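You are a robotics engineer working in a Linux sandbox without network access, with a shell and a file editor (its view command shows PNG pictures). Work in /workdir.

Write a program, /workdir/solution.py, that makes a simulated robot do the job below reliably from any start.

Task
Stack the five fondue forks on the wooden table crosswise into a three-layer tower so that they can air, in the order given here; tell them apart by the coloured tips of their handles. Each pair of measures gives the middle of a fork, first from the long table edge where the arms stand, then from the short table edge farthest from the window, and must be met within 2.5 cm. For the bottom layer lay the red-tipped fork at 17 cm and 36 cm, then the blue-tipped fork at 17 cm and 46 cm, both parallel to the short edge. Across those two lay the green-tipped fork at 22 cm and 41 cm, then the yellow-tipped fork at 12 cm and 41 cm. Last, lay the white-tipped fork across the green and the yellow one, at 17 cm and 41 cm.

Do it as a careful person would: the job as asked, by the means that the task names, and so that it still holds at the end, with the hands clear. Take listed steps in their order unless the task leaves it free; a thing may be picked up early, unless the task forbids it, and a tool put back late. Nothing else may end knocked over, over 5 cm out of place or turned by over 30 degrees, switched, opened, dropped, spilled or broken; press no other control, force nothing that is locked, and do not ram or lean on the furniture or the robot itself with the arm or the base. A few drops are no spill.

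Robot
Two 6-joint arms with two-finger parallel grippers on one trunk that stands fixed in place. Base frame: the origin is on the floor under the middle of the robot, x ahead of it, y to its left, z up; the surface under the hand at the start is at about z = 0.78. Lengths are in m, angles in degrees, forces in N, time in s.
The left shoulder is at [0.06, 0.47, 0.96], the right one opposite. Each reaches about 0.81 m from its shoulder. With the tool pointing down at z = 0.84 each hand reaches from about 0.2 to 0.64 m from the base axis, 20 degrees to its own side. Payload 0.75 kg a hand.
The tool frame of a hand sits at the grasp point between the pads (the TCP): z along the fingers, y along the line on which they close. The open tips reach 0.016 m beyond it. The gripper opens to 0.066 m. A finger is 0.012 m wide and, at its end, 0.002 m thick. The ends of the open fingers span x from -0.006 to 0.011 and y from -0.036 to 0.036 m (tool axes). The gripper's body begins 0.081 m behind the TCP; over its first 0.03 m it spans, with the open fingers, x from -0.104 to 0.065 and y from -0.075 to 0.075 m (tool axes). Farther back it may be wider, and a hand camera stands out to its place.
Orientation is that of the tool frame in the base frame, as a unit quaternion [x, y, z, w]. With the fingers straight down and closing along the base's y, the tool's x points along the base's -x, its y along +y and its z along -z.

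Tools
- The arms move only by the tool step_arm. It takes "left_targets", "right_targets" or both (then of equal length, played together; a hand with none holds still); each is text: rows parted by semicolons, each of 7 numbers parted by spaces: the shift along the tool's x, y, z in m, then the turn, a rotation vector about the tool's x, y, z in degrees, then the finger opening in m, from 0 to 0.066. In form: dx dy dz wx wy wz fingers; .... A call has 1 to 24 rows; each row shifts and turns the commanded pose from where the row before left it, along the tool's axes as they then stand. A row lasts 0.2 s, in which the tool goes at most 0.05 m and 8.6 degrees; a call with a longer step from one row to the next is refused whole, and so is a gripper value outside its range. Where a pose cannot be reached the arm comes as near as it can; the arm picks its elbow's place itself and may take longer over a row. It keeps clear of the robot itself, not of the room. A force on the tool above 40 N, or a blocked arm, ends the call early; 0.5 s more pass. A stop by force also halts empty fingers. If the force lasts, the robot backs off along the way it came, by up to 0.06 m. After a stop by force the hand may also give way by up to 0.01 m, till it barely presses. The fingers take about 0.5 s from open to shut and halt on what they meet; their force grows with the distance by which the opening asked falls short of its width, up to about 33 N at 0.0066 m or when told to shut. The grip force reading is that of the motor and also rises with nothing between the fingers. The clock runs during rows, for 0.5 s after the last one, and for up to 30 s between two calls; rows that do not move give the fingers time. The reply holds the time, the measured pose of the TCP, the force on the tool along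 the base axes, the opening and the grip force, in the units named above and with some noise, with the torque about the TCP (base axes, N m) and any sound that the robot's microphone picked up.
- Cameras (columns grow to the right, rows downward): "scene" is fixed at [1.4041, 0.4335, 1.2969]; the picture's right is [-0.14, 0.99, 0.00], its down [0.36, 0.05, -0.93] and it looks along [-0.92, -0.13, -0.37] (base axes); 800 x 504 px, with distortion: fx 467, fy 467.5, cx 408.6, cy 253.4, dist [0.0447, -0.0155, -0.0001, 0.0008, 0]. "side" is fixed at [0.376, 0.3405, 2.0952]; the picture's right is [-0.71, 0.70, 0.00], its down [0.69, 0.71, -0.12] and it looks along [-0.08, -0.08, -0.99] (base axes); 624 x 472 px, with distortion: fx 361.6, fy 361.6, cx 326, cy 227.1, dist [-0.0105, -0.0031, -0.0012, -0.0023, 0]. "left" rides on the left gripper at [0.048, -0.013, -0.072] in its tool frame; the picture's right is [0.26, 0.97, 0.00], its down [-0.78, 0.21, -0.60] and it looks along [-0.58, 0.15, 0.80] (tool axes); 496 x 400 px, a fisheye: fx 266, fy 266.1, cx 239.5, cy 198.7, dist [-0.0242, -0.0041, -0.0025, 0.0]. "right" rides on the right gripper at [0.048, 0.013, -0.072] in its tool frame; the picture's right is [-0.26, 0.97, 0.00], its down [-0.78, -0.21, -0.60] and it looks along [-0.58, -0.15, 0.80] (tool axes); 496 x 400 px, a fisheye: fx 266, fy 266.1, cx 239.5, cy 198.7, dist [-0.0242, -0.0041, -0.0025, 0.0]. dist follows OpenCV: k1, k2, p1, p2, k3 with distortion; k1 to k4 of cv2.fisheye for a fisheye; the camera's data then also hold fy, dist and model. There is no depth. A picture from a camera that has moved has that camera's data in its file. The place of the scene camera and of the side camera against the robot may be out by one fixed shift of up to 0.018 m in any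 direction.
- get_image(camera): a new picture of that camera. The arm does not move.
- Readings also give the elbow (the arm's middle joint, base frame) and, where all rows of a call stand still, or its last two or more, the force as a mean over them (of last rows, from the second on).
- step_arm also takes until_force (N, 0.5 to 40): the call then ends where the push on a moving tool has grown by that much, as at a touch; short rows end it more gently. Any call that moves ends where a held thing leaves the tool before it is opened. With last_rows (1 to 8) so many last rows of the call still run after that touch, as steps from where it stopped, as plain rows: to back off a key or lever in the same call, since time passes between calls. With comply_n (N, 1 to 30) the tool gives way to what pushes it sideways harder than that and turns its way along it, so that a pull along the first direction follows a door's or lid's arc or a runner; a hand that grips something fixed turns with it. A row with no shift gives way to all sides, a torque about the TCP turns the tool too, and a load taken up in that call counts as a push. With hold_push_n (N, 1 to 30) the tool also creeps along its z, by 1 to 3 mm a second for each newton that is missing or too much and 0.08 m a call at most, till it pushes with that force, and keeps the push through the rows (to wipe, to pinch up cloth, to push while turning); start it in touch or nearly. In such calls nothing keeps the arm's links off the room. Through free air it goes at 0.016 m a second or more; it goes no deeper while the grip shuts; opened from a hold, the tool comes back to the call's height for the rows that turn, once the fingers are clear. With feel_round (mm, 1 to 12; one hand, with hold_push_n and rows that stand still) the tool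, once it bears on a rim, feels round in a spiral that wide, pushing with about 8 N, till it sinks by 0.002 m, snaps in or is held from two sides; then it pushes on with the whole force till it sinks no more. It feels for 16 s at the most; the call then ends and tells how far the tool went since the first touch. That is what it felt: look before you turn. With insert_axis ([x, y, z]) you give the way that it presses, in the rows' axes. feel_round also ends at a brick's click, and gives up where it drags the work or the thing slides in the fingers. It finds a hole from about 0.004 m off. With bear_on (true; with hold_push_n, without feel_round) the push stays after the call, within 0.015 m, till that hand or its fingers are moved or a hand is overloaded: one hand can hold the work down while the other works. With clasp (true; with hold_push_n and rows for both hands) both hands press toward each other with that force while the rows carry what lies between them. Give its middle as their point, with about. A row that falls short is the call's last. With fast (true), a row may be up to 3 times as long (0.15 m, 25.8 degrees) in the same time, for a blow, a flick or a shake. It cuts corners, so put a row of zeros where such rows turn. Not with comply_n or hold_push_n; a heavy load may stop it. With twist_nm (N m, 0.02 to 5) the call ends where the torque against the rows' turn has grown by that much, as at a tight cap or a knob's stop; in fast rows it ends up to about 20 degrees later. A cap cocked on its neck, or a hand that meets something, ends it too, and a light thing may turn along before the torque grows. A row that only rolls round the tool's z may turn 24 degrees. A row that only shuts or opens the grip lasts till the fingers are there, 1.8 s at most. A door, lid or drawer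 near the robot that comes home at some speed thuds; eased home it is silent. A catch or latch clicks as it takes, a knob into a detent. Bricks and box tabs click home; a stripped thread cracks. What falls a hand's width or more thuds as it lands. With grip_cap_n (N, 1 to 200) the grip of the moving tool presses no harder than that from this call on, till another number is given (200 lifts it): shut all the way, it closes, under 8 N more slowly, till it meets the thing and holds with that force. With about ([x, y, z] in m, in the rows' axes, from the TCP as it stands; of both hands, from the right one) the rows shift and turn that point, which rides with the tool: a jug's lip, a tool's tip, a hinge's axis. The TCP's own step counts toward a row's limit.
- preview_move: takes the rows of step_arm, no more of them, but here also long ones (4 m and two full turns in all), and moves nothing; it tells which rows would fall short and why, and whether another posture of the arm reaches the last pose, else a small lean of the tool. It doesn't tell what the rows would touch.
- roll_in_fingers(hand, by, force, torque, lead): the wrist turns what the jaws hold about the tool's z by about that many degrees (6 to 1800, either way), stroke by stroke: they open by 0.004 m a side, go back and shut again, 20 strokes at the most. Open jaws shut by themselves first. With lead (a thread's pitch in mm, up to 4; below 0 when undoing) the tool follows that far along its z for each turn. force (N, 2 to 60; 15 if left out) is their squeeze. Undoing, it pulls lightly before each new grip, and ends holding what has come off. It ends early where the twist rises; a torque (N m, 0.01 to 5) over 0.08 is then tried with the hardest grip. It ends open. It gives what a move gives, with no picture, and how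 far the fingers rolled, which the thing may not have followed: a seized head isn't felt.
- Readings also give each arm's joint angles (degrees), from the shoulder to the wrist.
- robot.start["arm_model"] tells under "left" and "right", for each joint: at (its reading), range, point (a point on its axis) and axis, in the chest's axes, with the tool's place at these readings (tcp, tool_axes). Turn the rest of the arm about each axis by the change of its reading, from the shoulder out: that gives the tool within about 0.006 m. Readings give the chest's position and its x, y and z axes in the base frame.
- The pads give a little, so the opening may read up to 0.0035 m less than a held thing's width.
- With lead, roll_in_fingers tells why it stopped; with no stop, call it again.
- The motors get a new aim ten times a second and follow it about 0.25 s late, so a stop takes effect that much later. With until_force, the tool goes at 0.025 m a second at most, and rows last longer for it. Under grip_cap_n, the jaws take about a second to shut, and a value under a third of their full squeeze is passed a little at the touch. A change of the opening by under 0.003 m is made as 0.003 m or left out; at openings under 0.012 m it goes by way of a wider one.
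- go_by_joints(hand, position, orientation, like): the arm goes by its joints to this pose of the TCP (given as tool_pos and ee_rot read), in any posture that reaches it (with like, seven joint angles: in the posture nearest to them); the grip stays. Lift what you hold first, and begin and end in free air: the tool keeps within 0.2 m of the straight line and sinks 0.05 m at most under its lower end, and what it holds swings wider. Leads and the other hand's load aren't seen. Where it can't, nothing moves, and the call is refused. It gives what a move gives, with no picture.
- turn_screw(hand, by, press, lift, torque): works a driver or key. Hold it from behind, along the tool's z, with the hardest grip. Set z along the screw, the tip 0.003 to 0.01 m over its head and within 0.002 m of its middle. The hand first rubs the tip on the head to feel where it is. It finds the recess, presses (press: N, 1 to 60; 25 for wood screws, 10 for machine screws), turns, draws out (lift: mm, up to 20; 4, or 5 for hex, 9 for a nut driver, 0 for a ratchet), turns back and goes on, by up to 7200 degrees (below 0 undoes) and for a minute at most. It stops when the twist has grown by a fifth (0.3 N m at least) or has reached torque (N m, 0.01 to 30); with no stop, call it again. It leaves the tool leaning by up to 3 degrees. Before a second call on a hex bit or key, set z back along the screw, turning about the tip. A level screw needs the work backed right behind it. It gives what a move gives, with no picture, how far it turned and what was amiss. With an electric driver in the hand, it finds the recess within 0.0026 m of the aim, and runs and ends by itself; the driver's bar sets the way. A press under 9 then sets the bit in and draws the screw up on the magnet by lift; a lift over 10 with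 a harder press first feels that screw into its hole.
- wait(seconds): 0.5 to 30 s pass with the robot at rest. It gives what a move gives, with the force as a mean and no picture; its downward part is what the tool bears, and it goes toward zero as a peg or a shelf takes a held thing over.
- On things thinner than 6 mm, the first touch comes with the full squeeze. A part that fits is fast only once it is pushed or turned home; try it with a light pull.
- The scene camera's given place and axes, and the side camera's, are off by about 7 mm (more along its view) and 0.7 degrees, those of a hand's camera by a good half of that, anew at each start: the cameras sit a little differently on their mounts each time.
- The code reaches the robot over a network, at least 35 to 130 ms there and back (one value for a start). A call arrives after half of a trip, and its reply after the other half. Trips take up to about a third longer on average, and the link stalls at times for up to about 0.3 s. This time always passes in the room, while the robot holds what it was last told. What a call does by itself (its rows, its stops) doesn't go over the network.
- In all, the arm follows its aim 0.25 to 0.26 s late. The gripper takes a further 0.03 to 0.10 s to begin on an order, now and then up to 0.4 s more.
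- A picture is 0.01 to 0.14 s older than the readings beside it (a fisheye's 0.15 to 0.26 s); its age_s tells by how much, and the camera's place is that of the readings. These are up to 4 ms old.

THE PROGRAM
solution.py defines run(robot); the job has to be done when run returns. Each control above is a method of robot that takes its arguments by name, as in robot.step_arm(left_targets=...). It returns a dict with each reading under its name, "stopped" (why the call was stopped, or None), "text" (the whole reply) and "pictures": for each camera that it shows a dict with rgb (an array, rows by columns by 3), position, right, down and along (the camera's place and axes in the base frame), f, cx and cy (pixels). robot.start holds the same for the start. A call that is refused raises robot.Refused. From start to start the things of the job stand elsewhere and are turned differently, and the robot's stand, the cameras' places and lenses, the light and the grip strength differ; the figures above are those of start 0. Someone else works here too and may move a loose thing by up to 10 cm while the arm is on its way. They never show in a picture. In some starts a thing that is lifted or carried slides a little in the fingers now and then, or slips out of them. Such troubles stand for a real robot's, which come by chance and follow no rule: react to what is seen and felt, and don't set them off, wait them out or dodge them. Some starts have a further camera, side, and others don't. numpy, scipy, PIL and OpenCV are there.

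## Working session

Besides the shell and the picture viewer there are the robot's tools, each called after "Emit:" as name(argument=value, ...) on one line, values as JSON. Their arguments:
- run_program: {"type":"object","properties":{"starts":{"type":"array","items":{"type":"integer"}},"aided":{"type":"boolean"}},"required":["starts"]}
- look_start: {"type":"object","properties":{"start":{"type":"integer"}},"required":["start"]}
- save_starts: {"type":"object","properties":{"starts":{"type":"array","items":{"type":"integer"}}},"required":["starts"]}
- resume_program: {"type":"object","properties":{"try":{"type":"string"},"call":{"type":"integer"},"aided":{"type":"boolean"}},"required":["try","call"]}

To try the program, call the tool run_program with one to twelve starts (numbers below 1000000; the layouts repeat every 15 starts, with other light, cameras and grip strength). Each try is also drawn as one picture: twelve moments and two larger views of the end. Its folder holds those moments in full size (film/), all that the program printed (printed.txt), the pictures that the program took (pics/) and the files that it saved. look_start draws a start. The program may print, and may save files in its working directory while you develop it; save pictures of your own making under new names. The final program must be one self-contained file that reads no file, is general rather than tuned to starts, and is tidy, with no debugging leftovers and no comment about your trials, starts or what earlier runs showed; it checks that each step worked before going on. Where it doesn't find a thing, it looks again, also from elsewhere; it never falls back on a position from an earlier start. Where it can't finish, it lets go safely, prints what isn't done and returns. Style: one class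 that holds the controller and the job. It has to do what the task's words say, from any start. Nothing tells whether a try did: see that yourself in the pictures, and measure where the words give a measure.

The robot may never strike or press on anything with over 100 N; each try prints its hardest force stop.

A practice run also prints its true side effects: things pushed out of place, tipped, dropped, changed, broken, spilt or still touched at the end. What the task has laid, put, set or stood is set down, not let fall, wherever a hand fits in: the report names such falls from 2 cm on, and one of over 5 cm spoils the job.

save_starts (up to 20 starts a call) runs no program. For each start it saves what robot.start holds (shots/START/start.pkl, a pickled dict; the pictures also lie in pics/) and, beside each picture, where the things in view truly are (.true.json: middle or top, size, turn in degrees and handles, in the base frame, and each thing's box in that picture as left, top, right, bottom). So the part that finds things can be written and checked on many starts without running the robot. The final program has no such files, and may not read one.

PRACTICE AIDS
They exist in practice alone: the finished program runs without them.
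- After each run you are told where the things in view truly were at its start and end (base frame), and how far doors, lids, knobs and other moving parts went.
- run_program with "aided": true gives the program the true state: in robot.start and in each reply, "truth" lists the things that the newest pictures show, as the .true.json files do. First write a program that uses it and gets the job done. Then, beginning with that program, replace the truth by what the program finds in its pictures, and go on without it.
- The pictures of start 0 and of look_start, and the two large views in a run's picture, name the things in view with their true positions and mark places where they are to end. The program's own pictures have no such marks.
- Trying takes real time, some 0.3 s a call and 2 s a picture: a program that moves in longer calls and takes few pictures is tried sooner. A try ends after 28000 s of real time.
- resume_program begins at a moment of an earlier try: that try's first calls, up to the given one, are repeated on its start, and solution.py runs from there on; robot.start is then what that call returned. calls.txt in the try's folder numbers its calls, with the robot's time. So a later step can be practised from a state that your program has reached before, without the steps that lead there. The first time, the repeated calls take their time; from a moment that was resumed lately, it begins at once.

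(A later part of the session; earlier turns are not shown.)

```bash
cd /workdir/dev; wc -l main.py; sed -n 1,330p main.py
```

```text
891 main.py
"""Stack five fondue forks crosswise into a three-layer tower on the wooden table.

The hand cameras measure the table's edges, which gives the goals and also the
error of each arm's joint readings. Each fork is then found by its handle and
coloured tip, taken under the camera's eye, laid by touch and checked in a picture.
A fork that slips from the fingers is found again and, if it rolled over, turned back.

A hand's pose is [x, y, z, yaw, roll, pitch] of the point between its fingertips;
yaw points from a held fork's handle to its tines. Lengths in m, angles in degrees.
"""
from itertools import product
from types import SimpleNamespace

import cv2
import numpy as np
from scipy import ndimage
from scipy.optimize import least_squares
from scipy.spatial.transform import Rotation

# The steps in their order: distance from the long edge and from the short edge,
# direction against the short edge, and the height at which the handle comes to lie.
STEPS = {
    "red": (0.17, 0.36, 0, 0.005),
    "blue": (0.17, 0.46, 0, 0.005),
    "green": (0.22, 0.41, 90, 0.009),
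    "yellow": (0.12, 0.41, 90, 0.015),
    "white": (0.17, 0.41, 0, 0.019),
}
ORDER = list(STEPS)
TABLE = 0.78
ROUNDING = 0.003  # seen from above the table, its rounded edges lie this far in

# A fork: places along it from its middle, and the handle's radius.
TIP_END, HANDLE_BACK, HANDLE_FRONT, GRIP = -0.12, -0.108, -0.032, -0.07
GRIPS = (GRIP, -0.055, -0.085, -0.042, -0.097)
RADIUS = 0.005
EDGES = (0.0025, 0.0058, 0.0042)  # how far off a handle's middle it is pressed to roll it, tried in turn
LYING = TABLE + RADIUS
# Points on its steel: the end of the shaft, which bends to the underside, and the two tines.
STEEL = np.array([[x, 0, -0.0275 * (x + 0.032)] for x in np.arange(0.06, 0.094, 0.002)]
                 + [[x, y, -0.0035] for x in np.arange(0.0965, 0.12, 0.002) for y in (-0.0037, 0.0037)])
# Tips against the table's wood, as log(R/G) and log(B/G), and the scatter of each.
TINTS = {
    "red": ((0.72, 0.12), (0.32, 0.25)),
    "blue": ((-0.39, 0.68), (0.25, 0.27)),
    "green": ((-0.45, -0.27), (0.25, 0.30)),
    "yellow": ((0.05, -0.78), (0.26, 0.48)),
    "white": ((-0.14, 0.33), (0.15, 0.19)),
}

# The robot. Points of the hand are in the tool frame.
SHOULDER = {"left": np.array([0.06, 0.47, 0.96]), "right": np.array([0.06, -0.47, 0.96])}
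PARK = {"left": np.array([0.32, 0.36, 1.0, 0, 0, 0]), "right": np.array([0.32, -0.36, 1.0, 0, 0, 0])}
# Where each hand sees all tips of the tower: from the two edges, height, yaw, roll and pitch.
OVERVIEW = {"left": (0.10, 0.40, 0.16, 90, 0, 30), "right": (0.08, 0.34, 0.14, 90, 10, 0)}
DOWN = Rotation.from_quat([0, 1, 0, 0])
PAD = np.array([0.002, 0, 0.011])
WRIST = np.array([0, 0, -0.2])
BODY = np.array([[x, y, -0.081] for x in (-0.104, 0.065) for y in (-0.075, 0.075)])
EASY_REACH, FULL_REACH = 0.54, 0.583
PLATFORM_FRONT = 0.2
CLEAR_DEPTH = 0.385  # farther in from the long edge, tall things stand on the table
WIDE = 0.066
CARRY = 0.885        # high enough for tines that hang down to pass over the tower
JOINT_DOUBT = np.array([1.5, 1.5, 0.01, 1.5, 3.0, 3.0, 4.0])
# One finger as its camera sees it (y from the inner face): its outline near the tip,
# and the hulls of its blade and its knuckle.
OUTLINE = np.array([[-0.0065, 0, -0.0105], [-0.0016, 0, 0.0157], [0.0088, 0, 0.0158], [0.016, 0.0212, -0.0255]])
BLADE = np.array([[-0.0016, 0, 0.0157], [0.0088, 0, 0.0158], [0.0088, 0.002, 0.0158], [0.0195, 0.03, -0.042],
                  [-0.0165, 0, -0.064], [0.017, 0, -0.03], [0, 0.05, -0.075], [-0.0165, 0, -0.075]])
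KNUCKLE = np.array([[0.0163 + 0.0112 * np.cos(a), y, -0.05 + 0.0112 * np.sin(a)]
                    for a in np.radians(range(0, 360, 30)) for y in (0, 0.026)]
                   + [[-0.007, 0.048, -0.06], [-0.01, 0, -0.07], [-0.01, 0.048, -0.07]])


class ForkTower:
    """The controller of both arms, the vision and the job."""

    def __init__(self, robot):
        self.robot = robot
        self.state = robot.start
        self.model = robot.start["arm_model"]
        self.chest = np.array(robot.start["chest position"])
        self.offsets = {hand: np.zeros(7) for hand in SHOULDER}
        self.command = {hand: self.reading(hand) for hand in SHOULDER}
        self.opening = dict.fromkeys(SHOULDER, WIDE)
        self.mount = {hand: self.find_mount(hand, robot.start["pictures"][hand]) for hand in SHOULDER}
        self.hand = None                          # the hand at work; the other is parked
        self.table = np.array([0.25, -0.45, 0.0])  # corner and direction, till measured
        self.surveys = []
        self.forks = {}
        self.level = dict.fromkeys(ORDER, LYING)  # how high each handle lies
        self.origins = {}                         # where each laid fork was taken from
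        self.righting = dict.fromkeys(ORDER, 0)   # moves left to turn a fork upright after a fall
        self.rolled_back = False                  # whether the last stroke began with the fork on its side
        self.hard_to_see = set()                  # forks that lie still but don't show from above
        self.blocked = []                         # where the fingers met something on their way down
        self.laid = 0

    # ------------------------------------------------------------------ geometry

    @staticmethod
    def along(yaw):
        return np.array([np.cos(np.radians(yaw)), np.sin(np.radians(yaw)), 0.0])

    @staticmethod
    def bearing(vector):
        return np.degrees(np.arctan2(vector[1], vector[0]))

    @staticmethod
    def wrap(angle):
        return (angle + 180) % 360 - 180

    @staticmethod
    def turn(pose):
        return Rotation.from_euler("ZXY", pose[..., 3:], degrees=True) * DOWN

    def as_pose(self, hand, pad, turn):
        """The pose with its yaw counted the way that the wrist can turn."""
        yaw, roll, pitch = (turn * DOWN.inv()).as_euler("ZXY", degrees=True)
        heading = self.bearing(pad + turn.apply(WRIST - PAD) - SHOULDER[hand])
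        return np.r_[pad, heading + self.wrap(yaw - heading), roll, pitch]

    def on_table(self, from_long, from_short, z, yaw=0):
        """A fork's place, or a hand's, measured from the table's two edges."""
        x, y, skew = self.table
        middle = [x, y, z] + from_long * self.along(skew) + from_short * self.along(skew + 90)
        return SimpleNamespace(middle=middle, yaw=yaw + skew)

    def goal(self, colour):
        from_long, from_short, yaw, height = STEPS[colour]
        return self.on_table(from_long, from_short, TABLE + height, yaw)

    def spine(self, fork):
        return fork.middle + np.linspace(TIP_END, -TIP_END, 41)[:, None] * self.along(fork.yaw)

    def gap(self, points, fork):
        """The least distance, seen from above, from these points to a fork."""
        return np.linalg.norm((np.atleast_2d(points)[:, None] - self.spine(fork))[..., :2], axis=2).min()

    def near(self, fork, place, distance, angle):
        return (np.linalg.norm((fork.middle - place.middle)[:2]) < distance
                and abs(self.wrap(fork.yaw - place.yaw)) < angle)

    # ------------------------------------------------------------------ arms

    def chain(self, hand, joints):
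        """How far these joint angles turn and shift the tool from the arm model's posture."""
        model = self.model[hand]
        turns = Rotation.from_rotvec(np.radians(joints - model["at"])[:, None] * model["axis"]).as_matrix()
        turn, shift = np.eye(3), np.zeros(3)
        for step, point in zip(turns, model["point"] + self.chest):
            turn, shift = turn @ step, shift + turn @ (point - step @ point)
        return turn, shift

    def error(self, hand, joints):
        """The turn and shift that take the hand from where it is read to where it is."""
        read_turn, read_shift = self.chain(hand, joints)
        true_turn, true_shift = self.chain(hand, joints + self.offsets[hand])
        turn = true_turn @ read_turn.T
        return turn, true_shift - turn @ read_shift

    def joints(self, hand):
        return np.array(self.state[hand + "_joint angles"])

    def push(self, hand):
        return self.state[hand + "_ft_force"][2]

    def reading(self, hand):
        turn = Rotation.from_quat(self.state[hand + "_ee_rot"])
        return self.as_pose(hand, self.state[hand + "_tool_pos"] + turn.apply(PAD), turn)

    def pose(self, hand):
        read = self.reading(hand)
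        turn, shift = self.error(hand, self.joints(hand))
        return self.as_pose(hand, turn @ read[:3] + shift, Rotation.from_matrix(turn) * self.turn(read))

    def aim(self, hand, goal):
        """The command that would bring a frictionless arm to this pose."""
        turn, _ = self.error(hand, self.joints(hand))
        pad = goal[:3] + (self.reading(hand) - self.pose(hand))[:3]
        return self.as_pose(hand, pad, Rotation.from_matrix(turn.T) * self.turn(goal))

    def drive(self, hand, command, opening=None, step=0.03):
        """Takes the commanded pose straight to a new one, as far as the arm reaches, and lets it come to rest."""
        if opening is not None:
            self.opening[hand] = opening
        way = command - self.command[hand]
        count = int(max(np.linalg.norm(way[:3]) / step, np.linalg.norm(way[3:]) / 7)) + 1
        poses = np.vstack([np.linspace(self.command[hand], command, count + 1), command, command])
        turns = self.turn(poses)
        arms = poses[1:, :3] + turns[1:].apply(WRIST - PAD) - SHOULDER[hand]
        spare = np.sqrt((FULL_REACH ** 2 - arms[:, 2:] ** 2) / np.sum(arms[:, :2] ** 2, axis=1, keepdims=True))
        poses[1:, :2] += arms[:, :2] * np.minimum(spare - 1, 0)
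        shifts = turns[:-1].inv().apply(np.diff(poses[:, :3] - turns.apply(PAD), axis=0))
        twists = (turns[:-1].inv() * turns[1:]).as_rotvec(degrees=True)
        rows = [" ".join(f"{v:.6f}" for v in (*shift, *twist, self.opening[hand]))
                for shift, twist in zip(shifts, twists)]
        for first in range(0, len(rows), 24):
            self.state = self.robot.step_arm(**{hand + "_targets": ";".join(rows[first:first + 24])})
            if self.state["stopped"]:
                self.command[hand] = self.reading(hand)
                raise InterruptedError(self.state["stopped"])
            if "out of reach" in self.state["text"]:
                self.state = self.robot.wait(seconds=0.5)
                self.command[hand] = self.reading(hand)
                return
        self.command[hand] = poses[-1]

    def fingers(self, hand, opening):
        self.drive(hand, self.command[hand], opening)

    def nudge(self, hand, way, step=0.01):
        self.drive(hand, self.command[hand] + np.pad(way, (0, 6 - len(way))), step=step)

    def settle(self, hand, goal, within=0.002):
        """Works off what friction leaves between the hand and a nearby pose."""
        slack = np.array([0.03, 0.03, 0.035, 6, 6, 6])
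        for _ in range(5):
            miss = goal - self.pose(hand)
            miss[3] = self.wrap(miss[3])
            if 0 < miss[2] < 0.01:  # a little low does no harm on the way down
                miss[2] = 0
            if np.linalg.norm(miss[:3]) < within and np.linalg.norm(miss[3:]) < 1.5:
                return
            aim = self.aim(hand, goal)
            way = np.clip(self.command[hand] + miss, aim - slack, aim + slack) - self.command[hand]
            self.nudge(hand, way * 0.03 / max(-way[2], 0.03), step=0.015)
            if self.push(hand) > 14:
                self.blocked.append(self.pose(hand)[:2])
                raise InterruptedError("the hand met something on its way down")

    def rise(self, hand, height):
        """Goes straight up till the fingertips are at this height."""
        for _ in range(3):
            short = height - self.pose(hand)[2]
            if short < 0.008:
                return
            self.nudge(hand, [0, 0, short], step=0.015)

    def lower(self, hand, goal, steer_above=0.012):
        """Sinks in short steps to this pose or to a touch; tells how far above it that ended."""
        pressed, friction = 0.0, np.inf
        for _ in range(16):
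            miss = goal - self.pose(hand)
            above = -miss[2]
            if above < -0.002 or pressed > (0.002 if above < 0.005 else 0.012):
                break
            sink = np.clip(above - 0.004, 0.003, 0.01)
            slack = self.push(hand) < 2.5  # the joints' friction has yet to be overcome
            self.nudge(hand, [*(miss[:2] * (above > steer_above)), -sink], step=0.004)
            lost = sink - above + self.pose(hand)[2] - goal[2]
            friction = min(friction, max(self.push(hand), 6))
            if self.push(hand) > friction + 7:
                pressed += lost
                break
            pressed = 0.0 if slack or lost < sink / 2 else pressed + lost
        self.nudge(hand, [0, 0, pressed + 0.005])
        return self.pose(hand)[2] - goal[2]

    def travel(self, hand, goal):
        """Takes an empty hand to a pose above the things, once the other has made room."""
        if self.hand not in (None, hand):
            self.travel(self.hand, PARK[self.hand])
        self.hand = hand
        self.rise(hand, TABLE + 0.07)
        self.drive(hand, self.aim(hand, goal), WIDE, step=0.04)

    def holds(self, hand):
        return self.opening[hand] == 0 and self.state[hand + "_opening"] > 0.0015

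    def strain(self, hand, poses):
        """What each pose costs in lean, stretch and nearness to tall things; infinite where it can't be taken."""
        turns = self.turn(poses)
        reach = np.linalg.norm(poses[:, :3] + turns.apply(WRIST - PAD) - SHOULDER[hand], axis=1)
        body = poses[:, :1] + turns.as_matrix()[:, 0] @ (BODY - PAD).T
        cost = (poses[:, 4] / 10) ** 2 + (poses[:, 5] / 8) ** 2 + (np.maximum(reach - EASY_REACH, 0) / 0.02) ** 2
        cost += 5000 * np.maximum(body.max(axis=1) - self.table[0] - CLEAR_DEPTH, 0)
        return np.where((reach < FULL_REACH - 0.005) & (body.min(axis=1) > PLATFORM_FRONT), cost, np.inf)

    def route(self, source, target, grip=GRIP):
        """The easiest way for one hand to bring a fork from one place to another."""
        rolls, pitches = np.meshgrid(np.arange(-22, 23, 2.0), np.arange(-20, 25, 2.0))
        best = SimpleNamespace(cost=np.inf)
        for hand in SHOULDER:
            poses, costs = [], []
            for place, dislike in ((source, 20), (target, 0)):
                pad = place.middle + grip * self.along(place.yaw)
                pose = np.c_[np.tile([*pad, place.yaw], (rolls.size, 1)), rolls.ravel(), pitches.ravel()]
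                cost = self.strain(hand, pose).reshape(rolls.shape) + dislike * (abs(rolls) > 12)
                poses.append(pose.reshape(*rolls.shape, 6)[np.arange(len(cost)), cost.argmin(axis=1)])
                costs.append(cost.min(axis=1))
            total = costs[0] + costs[1]
            if total.min() < best.cost:
                pick, place = (pose[total.argmin()] for pose in poses)
                best = SimpleNamespace(cost=total.min(), hand=hand, grip=grip, pick=pick, place=place)
        return best

    # ------------------------------------------------------------------ cameras

    @staticmethod
    def project(picture, points):
        """Where points, given in a fisheye camera's axes, lie in its picture."""
        off_axis = np.hypot(points[..., 0], points[..., 1]) + 1e-9
        angle = np.arctan2(off_axis, points[..., 2])
        bent = angle * np.polyval([*picture["dist"][3::-1], 1], angle ** 2)
        flat = points[..., :2] * (bent / off_axis)[..., None]
        return (flat * [picture["f"], picture["fy"]] + [picture["cx"], picture["cy"]]).astype(np.float32)

    @staticmethod
    def axes(picture):
        return Rotation.from_matrix(np.array([picture[k] for k in ("right", "down", "along")]).T).as_matrix()

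    def both_fingers(self, hand, points):
        spread = points + [0, self.state[hand + "_opening"] / 2, 0]
        return np.stack([spread * [1, -1, 1], spread])

    def find_mount(self, hand, picture):
        """The camera's axes and place on the hand, the place set right by the fingers' outline."""
        tool = Rotation.from_quat(self.state[hand + "_ee_rot"]).as_matrix()
        axes = tool.T @ self.axes(picture)
        given = tool.T @ (np.array(picture["position"]) - self.state[hand + "_tool_pos"])
        spans = (np.linspace(0, 0.95, 12), np.linspace(0.15, 0.85, 8), np.linspace(0.04, 0.7, 14))
        edge, ahead = (self.both_fingers(hand, np.vstack(
            [a + (span + extra)[:, None] * (b - a) for a, b, span in zip(OUTLINE, OUTLINE[1:], spans)]))
            for extra in (0, 0.01))
        tangent = self.project(picture, (ahead - given) @ axes) - self.project(picture, (edge - given) @ axes)
        outward = tangent[..., ::-1] * [[[-1, 1]], [[1, -1]]] / np.linalg.norm(tangent, axis=2, keepdims=True)
        light = cv2.GaussianBlur(picture["rgb"][..., 0].astype(np.float32), (0, 0), 1.0) + 25
        place = given
```

```bash
cd /workdir/dev; sed -n 330,640p main.py
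```

```text
        place = given
        for pitch, count, width, image in ((0.0015, 12, 3, np.log(light)), (0.0005, 5, 1.5, light),
                                           (0.0002, 4, 1, light)):
            trials = place + pitch * (np.indices([2 * count + 1] * 3).reshape(3, -1).T - count)
            pixels = self.project(picture, (edge - trials[:, None, None]) @ axes)
            outer, inner = (ndimage.map_coordinates(image, (pixels + side * outward).T[::-1], order=1, mode="nearest")
                            for side in (width, -width))
            place = trials[(outer - inner).mean(axis=(0, 1)).argmax()]
        return SimpleNamespace(axes=axes, place=place, shift=place - given)

    def look(self, hand):
        """A hand camera's picture as tints against the wood, with the fingers blanked."""
        picture = self.robot.get_image(camera=hand)["pictures"][hand]
        mount = self.mount[hand]
        rgb = cv2.GaussianBlur(picture["rgb"].astype(np.float32), (0, 0), 0.6)
        hidden = np.zeros(rgb.shape[:2], np.uint8)
        for hull in (*self.both_fingers(hand, BLADE), *self.both_fingers(hand, KNUCKLE)):
            pixels = self.project(picture, (hull - mount.place) @ mount.axes)
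            cv2.fillConvexPoly(hidden, cv2.convexHull(pixels.round().astype(np.int32)), 1)
        rows, columns = np.indices(hidden.shape)
        shown = cv2.dilate(hidden, np.ones((5, 5), np.uint8)) == 0
        shown &= np.hypot(columns - picture["cx"], rows - picture["cy"]) < 1.04 * picture["f"]
        red, green, blue = np.log(rgb + 12).transpose(2, 0, 1)
        warmth = rgb[..., 0] - rgb[..., 2]
        tints = np.dstack([red - green, blue - green, green, warmth])
        wood = np.median(tints[shown & (warmth >= np.percentile(warmth[shown], 60))], axis=0)
        tints[..., :3] -= wood[:3]
        tints[..., 3] /= wood[3]
        tints[~shown] = np.nan
        axes = self.axes(picture)
        return self.locate(SimpleNamespace(
            hand=hand, picture=picture, tints=tints, joints=self.joints(hand), pad=self.reading(hand)[:3],
            read_axes=axes, read_eye=picture["position"] + axes @ mount.axes.T @ mount.shift))

    def locate(self, view):
        """Gives a view its camera's true place, as far as the arm's error is known."""
        turn, shift = self.error(view.hand, view.joints)
        view.axes, view.eye = turn @ view.read_axes, turn @ view.read_eye + shift
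        view.stray = turn @ view.pad + shift - view.pad
        return view

    def sample(self, view, points):
        """The tints at a grid of points; NaN where hidden or seen too aslant."""
        rays = points - view.eye
        pixels = self.project(view.picture, rays @ view.axes)
        tints = cv2.remap(view.tints, pixels, None, cv2.INTER_LINEAR, borderValue=[np.nan] * 4)
        tints[np.hypot(rays[..., 0], rays[..., 1]) > -2 * rays[..., 2]] = np.nan
        return tints

    @staticmethod
    def is_wood(tints):
        return (abs(tints[..., 0]) < 0.13) & (abs(tints[..., 1]) < 0.17) & (tints[..., 2] > -1.3)

    @staticmethod
    def brownness(tints):
        """Like a handle: redder than the table, whatever gloss or shade lies on it; 0 where hidden."""
        return np.nan_to_num(tints @ np.float32([1, 0.4, -0.02, 0])).clip(-0.05, 0.4)

    @staticmethod
    def cast(eye, rays, z):
        return eye + rays * ((z - eye[2]) / rays[..., 2:])

    # ------------------------------------------------------------------ the table

    def edge_rays(self, view, edge, window):
        """Camera rays to the long (0) or short (1) edge, sought this far around where it is thought to be."""
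        inward, lengthwise = self.along(self.table[2] + 90 * edge), self.along(self.table[2] + 90 - 90 * edge)
        stations, depths = np.arange(-window, 1.0, 0.004), np.arange(-window, window, 0.0005)
        grid = [*self.table[:2], TABLE] + stations[:, None, None] * lengthwise + depths[:, None] * inward
        warmth = self.sample(view, grid)[..., 3]
        outside, inside = np.fmax.accumulate(warmth, axis=1)[:, :-16], warmth[:, 16:]
        steps = np.nan_to_num((warmth[:, 11:-5] - warmth[:, 5:-11]) * ((inside > 0.4) & (outside < 0.6 * inside)))
        rows = np.flatnonzero(steps.max(axis=1) > 0.2)
        columns = steps[rows].argmax(axis=1) + 8
        best = np.zeros(len(rows), bool)
        for slope in np.arange(-0.4, 0.4, 0.006) if len(rows) else ():
            across = depths[columns] - slope * stations[rows]
            agree = abs(across - across[:, None]) < 0.0015
            best = max(best, agree[agree.sum(axis=1).argmax()], key=np.sum)
        best &= best.sum() >= 10
        return (grid[rows[best], columns[best]] - view.eye) @ view.axes

    def edge_misfit(self, view, edge):
        """How far a view's edge points lie from the table's edge, against what a picture can tell."""
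        points = self.cast(view.eye, view.edges[edge] @ view.axes.T, TABLE)
        off = (points - [*self.table[:2], 0]) @ self.along(self.table[2] + 90 * edge) - ROUNDING
        blur = 0.004 * np.sum((points - view.eye) ** 2, axis=1) / (view.eye[2] - TABLE)
        return off / blur / np.sqrt(max(len(points), 1))

    def adjust(self):
        """Fits the table's corner and direction and the joints' offsets to the edges seen, less any false one."""
        def misfit(values):
            self.table, self.offsets = values[:3], {"left": values[3:10], "right": values[10:]}
            terms = [[self.table[2] / 1.5], *(offsets / JOINT_DOUBT for offsets in self.offsets.values())]
            for view in self.surveys:
                terms.append(self.locate(view).stray / [0.008, 0.008, 0.004])
                terms += [self.edge_misfit(view, edge) for edge in (0, 1)]
            return np.concatenate(terms)

        start = np.r_[self.table, self.offsets["left"], self.offsets["right"]]
        misfit(least_squares(misfit, start, x_scale=np.r_[0.01, 0.01, np.ones(15)]).x)
        worst, view, edge = max(((np.linalg.norm(self.edge_misfit(view, edge)), view, edge)
                                 for view in self.surveys for edge in (0, 1)), key=lambda entry: entry[0])
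        if worst > 5:
            view.edges[edge] = np.zeros((0, 3))
            self.adjust()

    def survey(self, hand, pose, window):
        """Looks at the table's edges from a pose; tells which of the two showed."""
        self.travel(hand, np.array(pose, float))
        view = self.look(hand)
        view.edges = [self.edge_rays(view, edge, window) for edge in (0, 1)]
        self.surveys.append(view)
        self.adjust()
        return [len(rays) > 0 for rays in view.edges]

    def measure_table(self):
        """Measures the corner away from the window, which is on the robot's right."""
        self.travel("left", PARK["left"])
        for pose in ((0.37, -0.42, 1.0, 90, 0, 15), (0.40, -0.50, 1.05, 70, 0, 20), (0.42, -0.32, 1.05, 45, 0, 20)):
            if all(self.survey("right", pose, 0.2)):
                break
        else:
            raise RuntimeError("the table's corner was not found")
        for hand, from_long, from_short, height, yaw, pitch in (
                ("right", 0.10, 0.06, 0.09, 90, 10), ("right", 0.13, 0.02, 0.08, 0, 0),
                ("right", 0.16, 0.30, 0.22, 90, 10), ("right", 0.09, 0.38, 0.08, 90, 0),
                ("left", 0.13, 0.70, 0.22, 0, 20), ("left", 0.09, 0.68, 0.08, 80, 0),
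                ("left", 0.16, 0.56, 0.22, 80, 10), ("left", 0.09, 0.52, 0.08, 80, 0)):
            place = self.on_table(from_long, from_short, TABLE + height, yaw)
            self.survey(hand, [max(place.middle[0], 0.3), *place.middle[1:], place.yaw, 0, pitch], 0.05)
        for hand, edge in (("right", 0), ("right", 1), ("left", 0)):
            if sum(view.hand == hand and len(view.edges[edge]) > 0 for view in self.surveys) < 2:
                raise RuntimeError("the table's edges could not be measured")
        for view in sorted(self.surveys, key=lambda view: -view.eye[2]):
            self.note(view)

    # ------------------------------------------------------------------ finding forks

    def bars(self, view, z):
        """Points and directions where a brown bar of a handle's width lies at this height, the plainest first."""
        reach = min(0.36, 2 * (view.eye[2] - z))
        span = np.arange(-reach, reach, 0.002)
        grid = np.dstack(np.meshgrid(view.eye[0] + span, view.eye[1] + span, z, indexing="ij"))
        tints = self.sample(view, grid)
        layers = cv2.GaussianBlur(np.dstack([self.brownness(tints), np.isfinite(tints[..., 0])]), (0, 0), 0.7)
        best, yaws = np.zeros((2, *grid.shape[:2]))
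        for yaw in range(0, 180, 6):
            dx, dy, _ = self.along(yaw)
            line = np.zeros((17, 17), np.float32)
            line[tuple(np.rint(8 + np.outer([dx, dy], np.linspace(-7, 7, 29))).astype(int))] = 1
            total, shown = cv2.split(cv2.filter2D(layers, -1, line / line.sum()))
            mean = np.where(shown > 0.3, total / (shown + 1e-3), 1)
            flanks = [cv2.warpAffine(mean, np.float32([[1, 0, side * dx], [0, 1, -side * dy]]), mean.shape,
                                     borderValue=1) for side in (5.5, -5.5)]
            score = np.where(shown > 0.9, mean - np.maximum(*flanks), 0)
            yaws[score > best], best = yaw, np.maximum(best, score)
        peaks = np.argwhere((best == ndimage.maximum_filter(best, 9)) & (best > 0.1))
        return [(grid[i, j], yaws[i, j]) for i, j in sorted(peaks, key=lambda peak: -best[tuple(peak)])[:30]]

    def trace(self, view, point, yaw):
        """Fits a handle's two sides to a bar and follows it to its ends; None if it is no handle."""
        lengths, widths = np.arange(-130, 131) * 0.001, np.arange(-24, 25) * 0.0005
        core = abs(lengths) < 0.014
        run = np.flatnonzero(abs(lengths) < 0.025)
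        for swing in (14, 4, 0):
            ahead, aside = self.along(yaw), self.along(yaw + 90)
            strip = self.sample(view, point + lengths[:, None, None] * ahead + widths[:, None] * aside)
            half = RADIUS * np.hypot(1, (point - view.eye) @ aside / (point - view.eye)[2])
            if swing < 14:
                brown = self.brownness(strip)
                ground = ndimage.median_filter(brown[:, abs(widths) > 0.009].mean(axis=1).clip(0), 31)
                relief = np.percentile(brown[:, abs(widths) < 0.004], 65, axis=1) - ground
                if np.median(relief[core]) < 0.08:
                    return None
                high = np.median(relief[(abs(lengths) < 0.04) & (relief > 0.06)])
                redness = np.nan_to_num(strip[:, 20:29].mean(axis=1) @ [1, 0, 0.2, 0])
                redness -= np.median(redness[core])
                red_tip = redness > max(0.2, redness[abs(lengths) < 0.07].max() / 2)
                runs, _ = ndimage.label(ndimage.binary_closing(relief > high / 2, np.ones(5)) & ~red_tip)
                if not runs[core].any():
                    return None
                run = np.flatnonzero(runs == np.bincount(runs[core])[1:].argmax() + 1)
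                if not 26 <= len(run) <= 105:
                    return None
            if swing:
                slopes = ndimage.gaussian_filter1d(strip[run], 1, axis=1, order=1)
                sharp = np.nan_to_num(np.linalg.norm(slopes * [1, 0.5, 0.3, 0], axis=2))
                halfway = lengths[run].mean()
                turns, shifts = np.meshgrid(np.linspace(-swing, swing, 29), np.linspace(-0.004, 0.004, 25))
                lines = shifts[..., None] + np.radians(turns)[..., None] * (lengths[run] - halfway)
                rows = np.broadcast_to(np.arange(len(run)), lines.shape)
                sides = [ndimage.map_coordinates(sharp, [rows, 24 + (lines + side) / 0.0005], order=1)
                         for side in (half, -half)]
                best = np.sqrt(sides).sum(axis=(0, 3)).argmax()
                point, yaw = point + halfway * ahead + shifts.flat[best] * aside, yaw + turns.flat[best]
        return SimpleNamespace(strip=strip, first=run[0], last=run[-1], yaw=yaw,
                               ends=point + lengths[run[[0, -1]], None] * ahead)

    def tip_colour(self, strip, end):
        """The colour of the tip that lies before this row of a handle's strip, and the doubt in it."""
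        def tint(first, last, columns=slice(20, 29)):
            return strip[max(end + first, 0):max(end + last, 1), columns].mean(axis=(0, 1))

        tip, handle = tint(-8, -3), tint(8, 18)
        beside, beside_beyond = (np.fmax(tint(*rows, slice(0, 6)), tint(*rows, slice(-6, None)))
                                 for rows in ((-8, -3), (-30, -19)))
        rims = np.minimum(tint(-8, -3, slice(18, 21)), tint(-8, -3, slice(28, 31)))
        shaft_goes_on = tint(-30, -19)[1] > beside_beyond[1] + 0.08
        possible = {
            "red": tip[0] > handle[0] + 0.2,
            "blue": tip[2] < 0.05,
            "green": True,
            "yellow": tip[2] > handle[2] + 0.4,
            "white": tip[2] > max(handle[2] + 0.6, beside[2] + 0.03) and rims[1] > 0.15 and not shaft_goes_on,
        }
        doubts = {colour: np.nan_to_num(np.linalg.norm((tip[:2] - mean) / scatter), nan=9)
                  for colour, (mean, scatter) in TINTS.items() if possible[colour]}
        colour = min(doubts, key=doubts.get)
        return colour, doubts[colour] if self.brownness(handle) > 0.12 else 9

    def handles(self, view, z=LYING):
        """The handles with a coloured tip in a view, the likeliest first."""
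        found, traced = [], []
        for point, yaw in self.bars(view, z):
            if any(np.linalg.norm(point - spine, axis=1).min() < 0.007 for spine in traced):
                continue
            bar = self.trace(view, point, yaw)
            if bar is None:
                continue
            traced.append(np.linspace(*bar.ends, 30))
            readings = []
            for strip, first, ends in ((bar.strip, bar.first, bar.ends),
                                       (bar.strip[::-1], len(bar.strip) - 1 - bar.last, bar.ends[::-1])):
                colour, doubt = self.tip_colour(strip, first)
                rank = doubt + abs(np.linalg.norm(ends[1] - ends[0]) - (HANDLE_FRONT - HANDLE_BACK)) / 0.03
                rays = ends - view.eye
                readings.append(SimpleNamespace(colour=colour, doubt=doubt, rank=rank, eye=view.eye, rays=rays))
            handle = min(readings, key=lambda reading: (reading.doubt > 1, reading.colour == "white", reading.doubt))
            if handle.doubt < 1:
                found.append(handle)
        return sorted(found, key=lambda handle: handle.rank)

    def fork_at(self, handle, z):
        """Where a fork lies if its handle is at this height; None if the handle is too long for that."""
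        back, front = self.cast(handle.eye, handle.rays, z)
        yaw = self.bearing(front - back)
        ahead = self.along(yaw)
        slants = handle.rays @ ahead / np.linalg.norm(np.cross(handle.rays, ahead), axis=1)
        middle = back - (RADIUS * slants[0] + HANDLE_BACK) * ahead
        excess = (front - middle) @ ahead - RADIUS * abs(slants[1]) - HANDLE_FRONT
        return SimpleNamespace(middle=middle, yaw=yaw) if excess < 0.022 else None

    def face(self, view, fork):
        """By how many quarter turns to its left a fork lies rolled, going by where its steel shows."""
        def fit(quarters, swing):
            turn = Rotation.from_euler("ZX", [fork.yaw + swing, -90 * quarters], degrees=True)
            steel = fork.middle + GRIP * self.along(fork.yaw) + turn.apply(STEEL - [GRIP, 0, 0])
            lines = steel + np.outer([-0.003, 0, 0.003], self.along(fork.yaw + 90))[:, None]
            right, middle, left = self.sample(view, lines) * [1, 1, 0.3, 0]
            return np.sqrt(np.nan_to_num(np.linalg.norm(left + right - 2 * middle, axis=1))).mean()

        return max(product(range(4), np.linspace(-0.8, 0.8, 17)), key=lambda trial: fit(*trial))[0]

    def note(self, view):
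        """Takes the forks in a view into the record; gives their colours."""
        seen = set()
        for handle in self.handles(view):
            colour = handle.colour
            fork, known = self.fork_at(handle, self.level[colour]), self.forks.get(colour)
            if colour in seen or fork is None or min(fork.middle[:2] - self.table[:2]) < 0.01:
                continue
            if known is None or self.near(fork, known, 0.14, 181):
                self.forks[colour] = fork
                seen.add(colour)
        return seen

    def view_from(self, hand, pose):
        self.travel(hand, np.array(pose, float))
        return self.note(self.look(hand))

    def search(self, colour):
        """Looks over the table for a fork, first around where it last was."""
        known = self.forks.pop(colour, None)
        last = (known or self.goal(colour)).middle
        outlooks = [(hand, [x, side * y, 0.98, yaw, 0, 15])
                    for hand, side in (("left", 1), ("right", -1))
                    for x, y, yaw in ((0.36, 0.04, 0), (0.36, 0.2, 0), (0.36, 0.36, 0),
                                      (0.42, 0.1, -70 * side), (0.46, 0.26, -70 * side), (0.5, 0.42, -70 * side))]
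        for hand, pose in sorted(outlooks, key=lambda outlook: np.linalg.norm(outlook[1][:2] - last[:2])):
            if colour in self.view_from(hand, pose):
                return
        raise RuntimeError(f"the {colour}-tipped fork was not found")

    # ------------------------------------------------------------------ handling forks

    def backed(self, pose, distance):
        return np.r_[pose[:3] - self.turn(pose).apply([0, 0, distance]), pose[3:]]

    def grips(self, colour):
        """The places on a fork's handle that are clearest of other things, the usual one first."""
        def clearance(grip):
            pad = self.forks[colour].middle + grip * self.along(self.forks[colour].yaw)
            return min([0.018] + [np.linalg.norm(pad[:2] - spot) / 3 for spot in self.blocked]
                       + [self.gap(pad, fork) for other, fork in self.forks.items() if other != colour])

        return [grip for grip in GRIPS if clearance(grip) == max(map(clearance, GRIPS))]

    def room(self, colour, pose):
        """How wide the fingers may open here without meeting another fork."""
        gaps = [self.gap(pose[:3], fork) for other, fork in self.forks.items()
```

```bash
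cd /workdir/dev; sed -n 640,1000p main.py
```

```text
        gaps = [self.gap(pose[:3], fork) for other, fork in self.forks.items()
                if other != colour and abs(np.sin(np.radians(fork.yaw - pose[3]))) < 0.9]
        return float(np.clip(min(gaps, default=1) - 0.003, 0.02, 0.034))

    def in_hand(self, hand, colour):
        """Where along the held fork the fingers are, if its tip is in view."""
        pose = self.pose(hand)
        for handle in self.handles(self.look(hand), pose[2]):
            fork = self.fork_at(handle, pose[2])
            if handle.colour == colour and fork and self.gap(pose[:3], fork) < 0.008:
                return (pose[:3] - fork.middle) @ self.along(fork.yaw)
        return None

    def approach(self, colour, route):
        """Comes down over a fork with two looks; gives the pose to grip it, or None if it lies elsewhere."""
        hand, pick = route.hand, route.pick.copy()
        for distance in (0.1, 0.035):
            expected = self.forks[colour]
            outlook = self.backed(pick, distance)
            outlook[:3] += (GRIP - 0.005 - route.grip) * self.along(pick[3])
            if distance > 0.05:
                self.travel(hand, outlook)
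            else:
                self.settle(hand, outlook, 0.004)
            if colour not in self.note(self.look(hand)) | self.hard_to_see:
                self.search(colour)
                if self.near(self.forks[colour], expected, 0.012, 6):
                    self.hard_to_see.add(colour)
                return None
            fork = self.forks[colour]
            if not self.near(fork, expected, 0.02, 10):
                return None
            pick[:4] = *(fork.middle + route.grip * self.along(fork.yaw)), fork.yaw
        self.hard_to_see.discard(colour)
        return pick

    def take(self, colour, route):
        """Picks a fork up; False if it is no longer where the route has it or the fingers miss it."""
        hand, pick = route.hand, self.approach(colour, route)
        if pick is None:
            return False
        self.level[colour] = LYING
        self.fingers(hand, self.room(colour, pick))
        self.settle(hand, self.backed(pick, 0.02))
        pick[2] = max(pick[2] - 0.004, LYING)
        above = self.lower(hand, pick)
        if above > 0.016:
            return False
        if above > 0.004:  # a leaning hand stands on one fingertip and gets lower as it closes
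            self.fingers(hand, 0.014)
            self.lower(hand, pick)
        self.fingers(hand, 0)
        if self.holds(hand):
            self.rise(hand, CARRY)
        if not self.holds(hand):
            raise InterruptedError("the fingers closed on nothing")
        return True

    def release(self, hand, opening):
        self.fingers(hand, opening)
        self.rise(hand, self.pose(hand)[2] + 0.035)

    def put(self, colour, route, target):
        """Carries the held fork to a place and sets it down there."""
        hand, place = route.hand, route.place.copy()
        self.forks[colour] = target
        across = self.aim(hand, place)
        across[2] = self.command[hand][2]
        self.drive(hand, across, step=0.025)
        if not self.holds(hand):
            raise InterruptedError("the fork left the fingers")
        grip = self.in_hand(hand, colour)
        if grip is not None:
            place[:3] = target.middle + grip * self.along(target.yaw)
        above = place + [0, 0, 0.018, 0, 0, 0]
        self.drive(hand, self.aim(hand, above), step=0.01)
        self.settle(hand, above)
        self.lower(hand, place)
        self.level[colour] = target.middle[2]
        self.release(hand, self.room(colour, place))

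    def let_go(self):
        """Sets down what the hand still holds, where it is, and opens the fingers."""
        hand = self.hand
        if self.holds(hand):
            self.lower(hand, np.r_[self.pose(hand)[:2], LYING, self.pose(hand)[3:]])
        if self.opening[hand] == 0:
            self.release(hand, 0.024)

    def recover(self, colour):
        """After a move was cut short, a fork that was in the fingers is expected under them, maybe rolled over."""
        if self.opening[self.hand] == 0:
            x, y, _, yaw, *_ = self.pose(self.hand)
            self.forks[colour] = SimpleNamespace(middle=[x, y, LYING] - GRIP * self.along(yaw), yaw=yaw)
            self.righting[colour], self.rolled_back = self.righting[colour] or 12, False
        self.let_go()

    def lies_free(self, colour):
        """Whether there is room to roll a fork over where it lies."""
        fork = self.forks[colour]
        from_long, from_short = fork.middle[:2] - self.table[:2]
        gaps = [self.gap(self.spine(fork), known) for other, known in self.forks.items() if other != colour]
        return 0.08 < from_long < 0.3 and from_short > 0.08 and min(gaps) > 0.03 and self.route(fork, fork).cost < 15

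    def roll_over(self, hand, pick, offset):
        """Presses the shut fingers on a handle, this far left of its middle, and draws them off over its edge."""
        aside = np.sign(offset) * self.along(pick[3] + 90)
        edge = self.backed(pick + [*(abs(offset) * aside[:2]), RADIUS, 0, 0, 0], 0.005)
        self.fingers(hand, 0)
        self.settle(hand, edge + [0, 0, 0.015, 0, 0, 0], 0.001)
        self.lower(hand, edge, steer_above=0.001)
        for stride in (0, 0, 0, 0.004, 0.004, 0.004, 0.004, 0.004):
            self.nudge(hand, stride * aside - [0, 0, 0.003 * (self.push(hand) < 10)])
            if self.pose(hand)[2] < edge[2] - 0.007 or np.hypot(*self.state[hand + "_ft_force"][:2]) > 19:
                break
        self.rise(hand, TABLE + 0.05)

    def turn_upright(self, colour):
        """Looks which side of a fork is up and, unless that is the right one, rolls it a quarter turn."""
        expected = self.forks[colour]
        route = self.route(expected, expected)
        self.travel(route.hand, self.backed(route.pick, 0.1))
        view = self.look(route.hand)
        if colour not in self.note(view):
            self.search(colour)
        elif self.near(self.forks[colour], expected, 0.02, 10):
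            face = self.face(view, self.forks[colour])
            if face == 0 or (face == 2 and self.rolled_back):  # the two flat faces look nearly alike
                self.righting[colour], self.rolled_back = 0, False
            elif (pick := self.approach(colour, route)) is not None:
                offset = EDGES[self.righting[colour] % len(EDGES)]
                self.roll_over(route.hand, pick, -offset if face == 1 else offset)
                self.rolled_back = face != 2

    def bareness(self, place):
        """The share of the ground under a fork at this place that has been seen to be bare wood."""
        ground = self.spine(place)[:, None] + np.outer([-0.015, 0, 0.015], self.along(place.yaw + 90)) - [0, 0, RADIUS]
        return np.any([self.is_wood(self.sample(view, ground)) for view in self.surveys], axis=0).mean()

    def free_place(self, colour, clear_of_tower):
        """A bare place to which a fork can be brought now, and from which it can go on to its goal."""
        fork, goal, grips = self.forks[colour], self.goal(colour), self.grips(colour)
        others = [known for other, known in self.forks.items() if other != colour]
        others += [self.goal(other) for other in ORDER] * clear_of_tower
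        origin = self.origins.get(colour)
        choices = []
        if clear_of_tower and origin and all(self.gap(self.spine(origin), other) > 0.02 for other in others):
            choices.append((-10, origin))
        for yaw, from_long, from_short in product((0, 90), np.arange(0.11, 0.28, 0.04), np.arange(0.12, 0.95, 0.02)):
            place = self.on_table(from_long, from_short, LYING, yaw)
            if all(self.gap(self.spine(place), other) > 0.04 for other in others):
                cost = 200 * (1 - self.bareness(place)) + 10 * np.linalg.norm(place.middle - fork.middle)
                choices.append((cost + 10 * (yaw != STEPS[colour][2]), place))
        best = (np.inf, None, None)
        for cost, place in sorted(choices, key=lambda choice: choice[0]):
            for order, grip in enumerate(grips):
                if cost + 4 * order < best[0]:
                    route = self.route(fork, place, grip)
                    total = cost + 4 * order + route.cost + min(self.route(place, goal).cost, 30)
                    if total < best[0]:
                        best = (total, route, place)
        if best[1] is None:
            raise RuntimeError(f"the {colour}-tipped fork is out of reach")
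        return best[1:]

    # ------------------------------------------------------------------ the job

    def in_the_way(self, colour):
        """A later fork that has to make room first, the topmost."""
        spine = self.spine(self.goal(colour))
        for other in reversed(ORDER[self.laid + 1:]):
            if self.level[other] > LYING or self.gap(spine, self.forks[other]) < 0.015:
                return other
        return None

    def in_place(self, colour, seen):
        """Whether a laid fork is at its goal; it is looked at from near if the overview left a doubt."""
        goal = self.goal(colour)
        if colour in seen and self.near(self.forks[colour], goal, 0.012, 5):
            return True
        route = self.route(goal, goal)
        if colour not in self.view_from(route.hand, self.backed(route.place, 0.1)):
            self.search(colour)
        return self.near(self.forks[colour], goal, 0.017, 9)

    def inspect(self):
        """Looks at the forks laid so far and counts back to the first that is not in its place."""
        if self.laid:
            from_long, from_short, height, yaw, *lean = OVERVIEW[self.hand]
            place = self.on_table(from_long, from_short, TABLE + height, yaw)
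            seen = self.view_from(self.hand, [*place.middle, place.yaw, *lean])
            self.laid = next((index for index in range(self.laid) if not self.in_place(ORDER[index], seen)), self.laid)

    def shift(self, colour, due):
        """Lays a fork that is due, or else brings it to a free place; False if it wasn't picked up."""
        target = self.goal(colour)
        route = self.route(self.forks[colour], target, self.grips(colour)[0])
        final = due and not self.righting[colour] and route.cost < 15 and route.grip <= GRIP
        if not final:
            route, target = self.free_place(colour, clear_of_tower=not due)
        if not self.take(colour, route):
            return False
        if final:
            self.origins[colour] = self.forks[colour]
        self.put(colour, route, target)
        self.laid += final
        return True

    def advance(self):
        """Does one move towards the tower: lays the next fork, turns it upright, hands it over or clears its way."""
        for colour in ORDER:
            if colour not in self.forks:
                self.search(colour)
        due = ORDER[self.laid]
        colour = self.in_the_way(due) or due
        self.righting[colour] = max(self.righting[colour] - 1, 0)
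        try:
            if colour == due and self.righting[colour] and self.lies_free(colour):
                self.turn_upright(colour)
                return
            if not self.shift(colour, colour == due):
                return
        except InterruptedError as stop:
            print(f"Stopped with the {colour}-tipped fork: {stop}")
            self.recover(colour)
        self.inspect()

    def withdraw(self):
        """Sets down whatever is still held and takes the hand away from the table."""
        try:
            self.let_go()
            self.travel(self.hand, PARK[self.hand])
        except (InterruptedError, self.robot.Refused) as reason:
            print(f"The hand could not be parked ({reason}).")

    def run(self):
        try:
            self.measure_table()
            for _ in range(60):
                self.advance()
                if self.laid == len(ORDER):
                    print("The tower stands.")
                    break
            else:
                raise RuntimeError("too many moves failed")
        except (RuntimeError, InterruptedError, self.robot.Refused) as reason:
            print(f"Not done ({reason}); not laid: {', '.join(ORDER[self.laid:])}.")
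        self.withdraw()


def run(robot):
    ForkTower(robot).run()
```

```bash
cd /workdir/dev; cp main.py main_v7.py
python3 - <<'E'
s=open('main.py').read()
s=s.replace('EDGES = (0.0025, 0.0058, 0.0042)','EDGES = (0.0052, 0.0022, 0.0037)')
s=s.replace('"""Picks a fork up; False if it is no longer where the route has it or the fingers miss it."""','"""Picks a fork up; False if it is no longer where the route has it or the fingers can\'t get down to it."""')
open('main.py','w').write(s)
E
awk 'length>120' main.py; cp main.py ../solution.py; python3 -c "import ast;ast.parse(open('/workdir/solution.py').read())"; diff main.py main_v7.py
```

```text
37c37
< EDGES = (0.0052, 0.0022, 0.0037)  # how far off a handle's middle it is pressed to roll it, tried in turn
---
> EDGES = (0.0025, 0.0058, 0.0042)  # how far off a handle's middle it is pressed to roll it, tried in turn
677c677
<         """Picks a fork up; False if it is no longer where the route has it or the fingers can't get down to it."""
---
>         """Picks a fork up; False if it is no longer where the route has it or the fingers miss it."""
```

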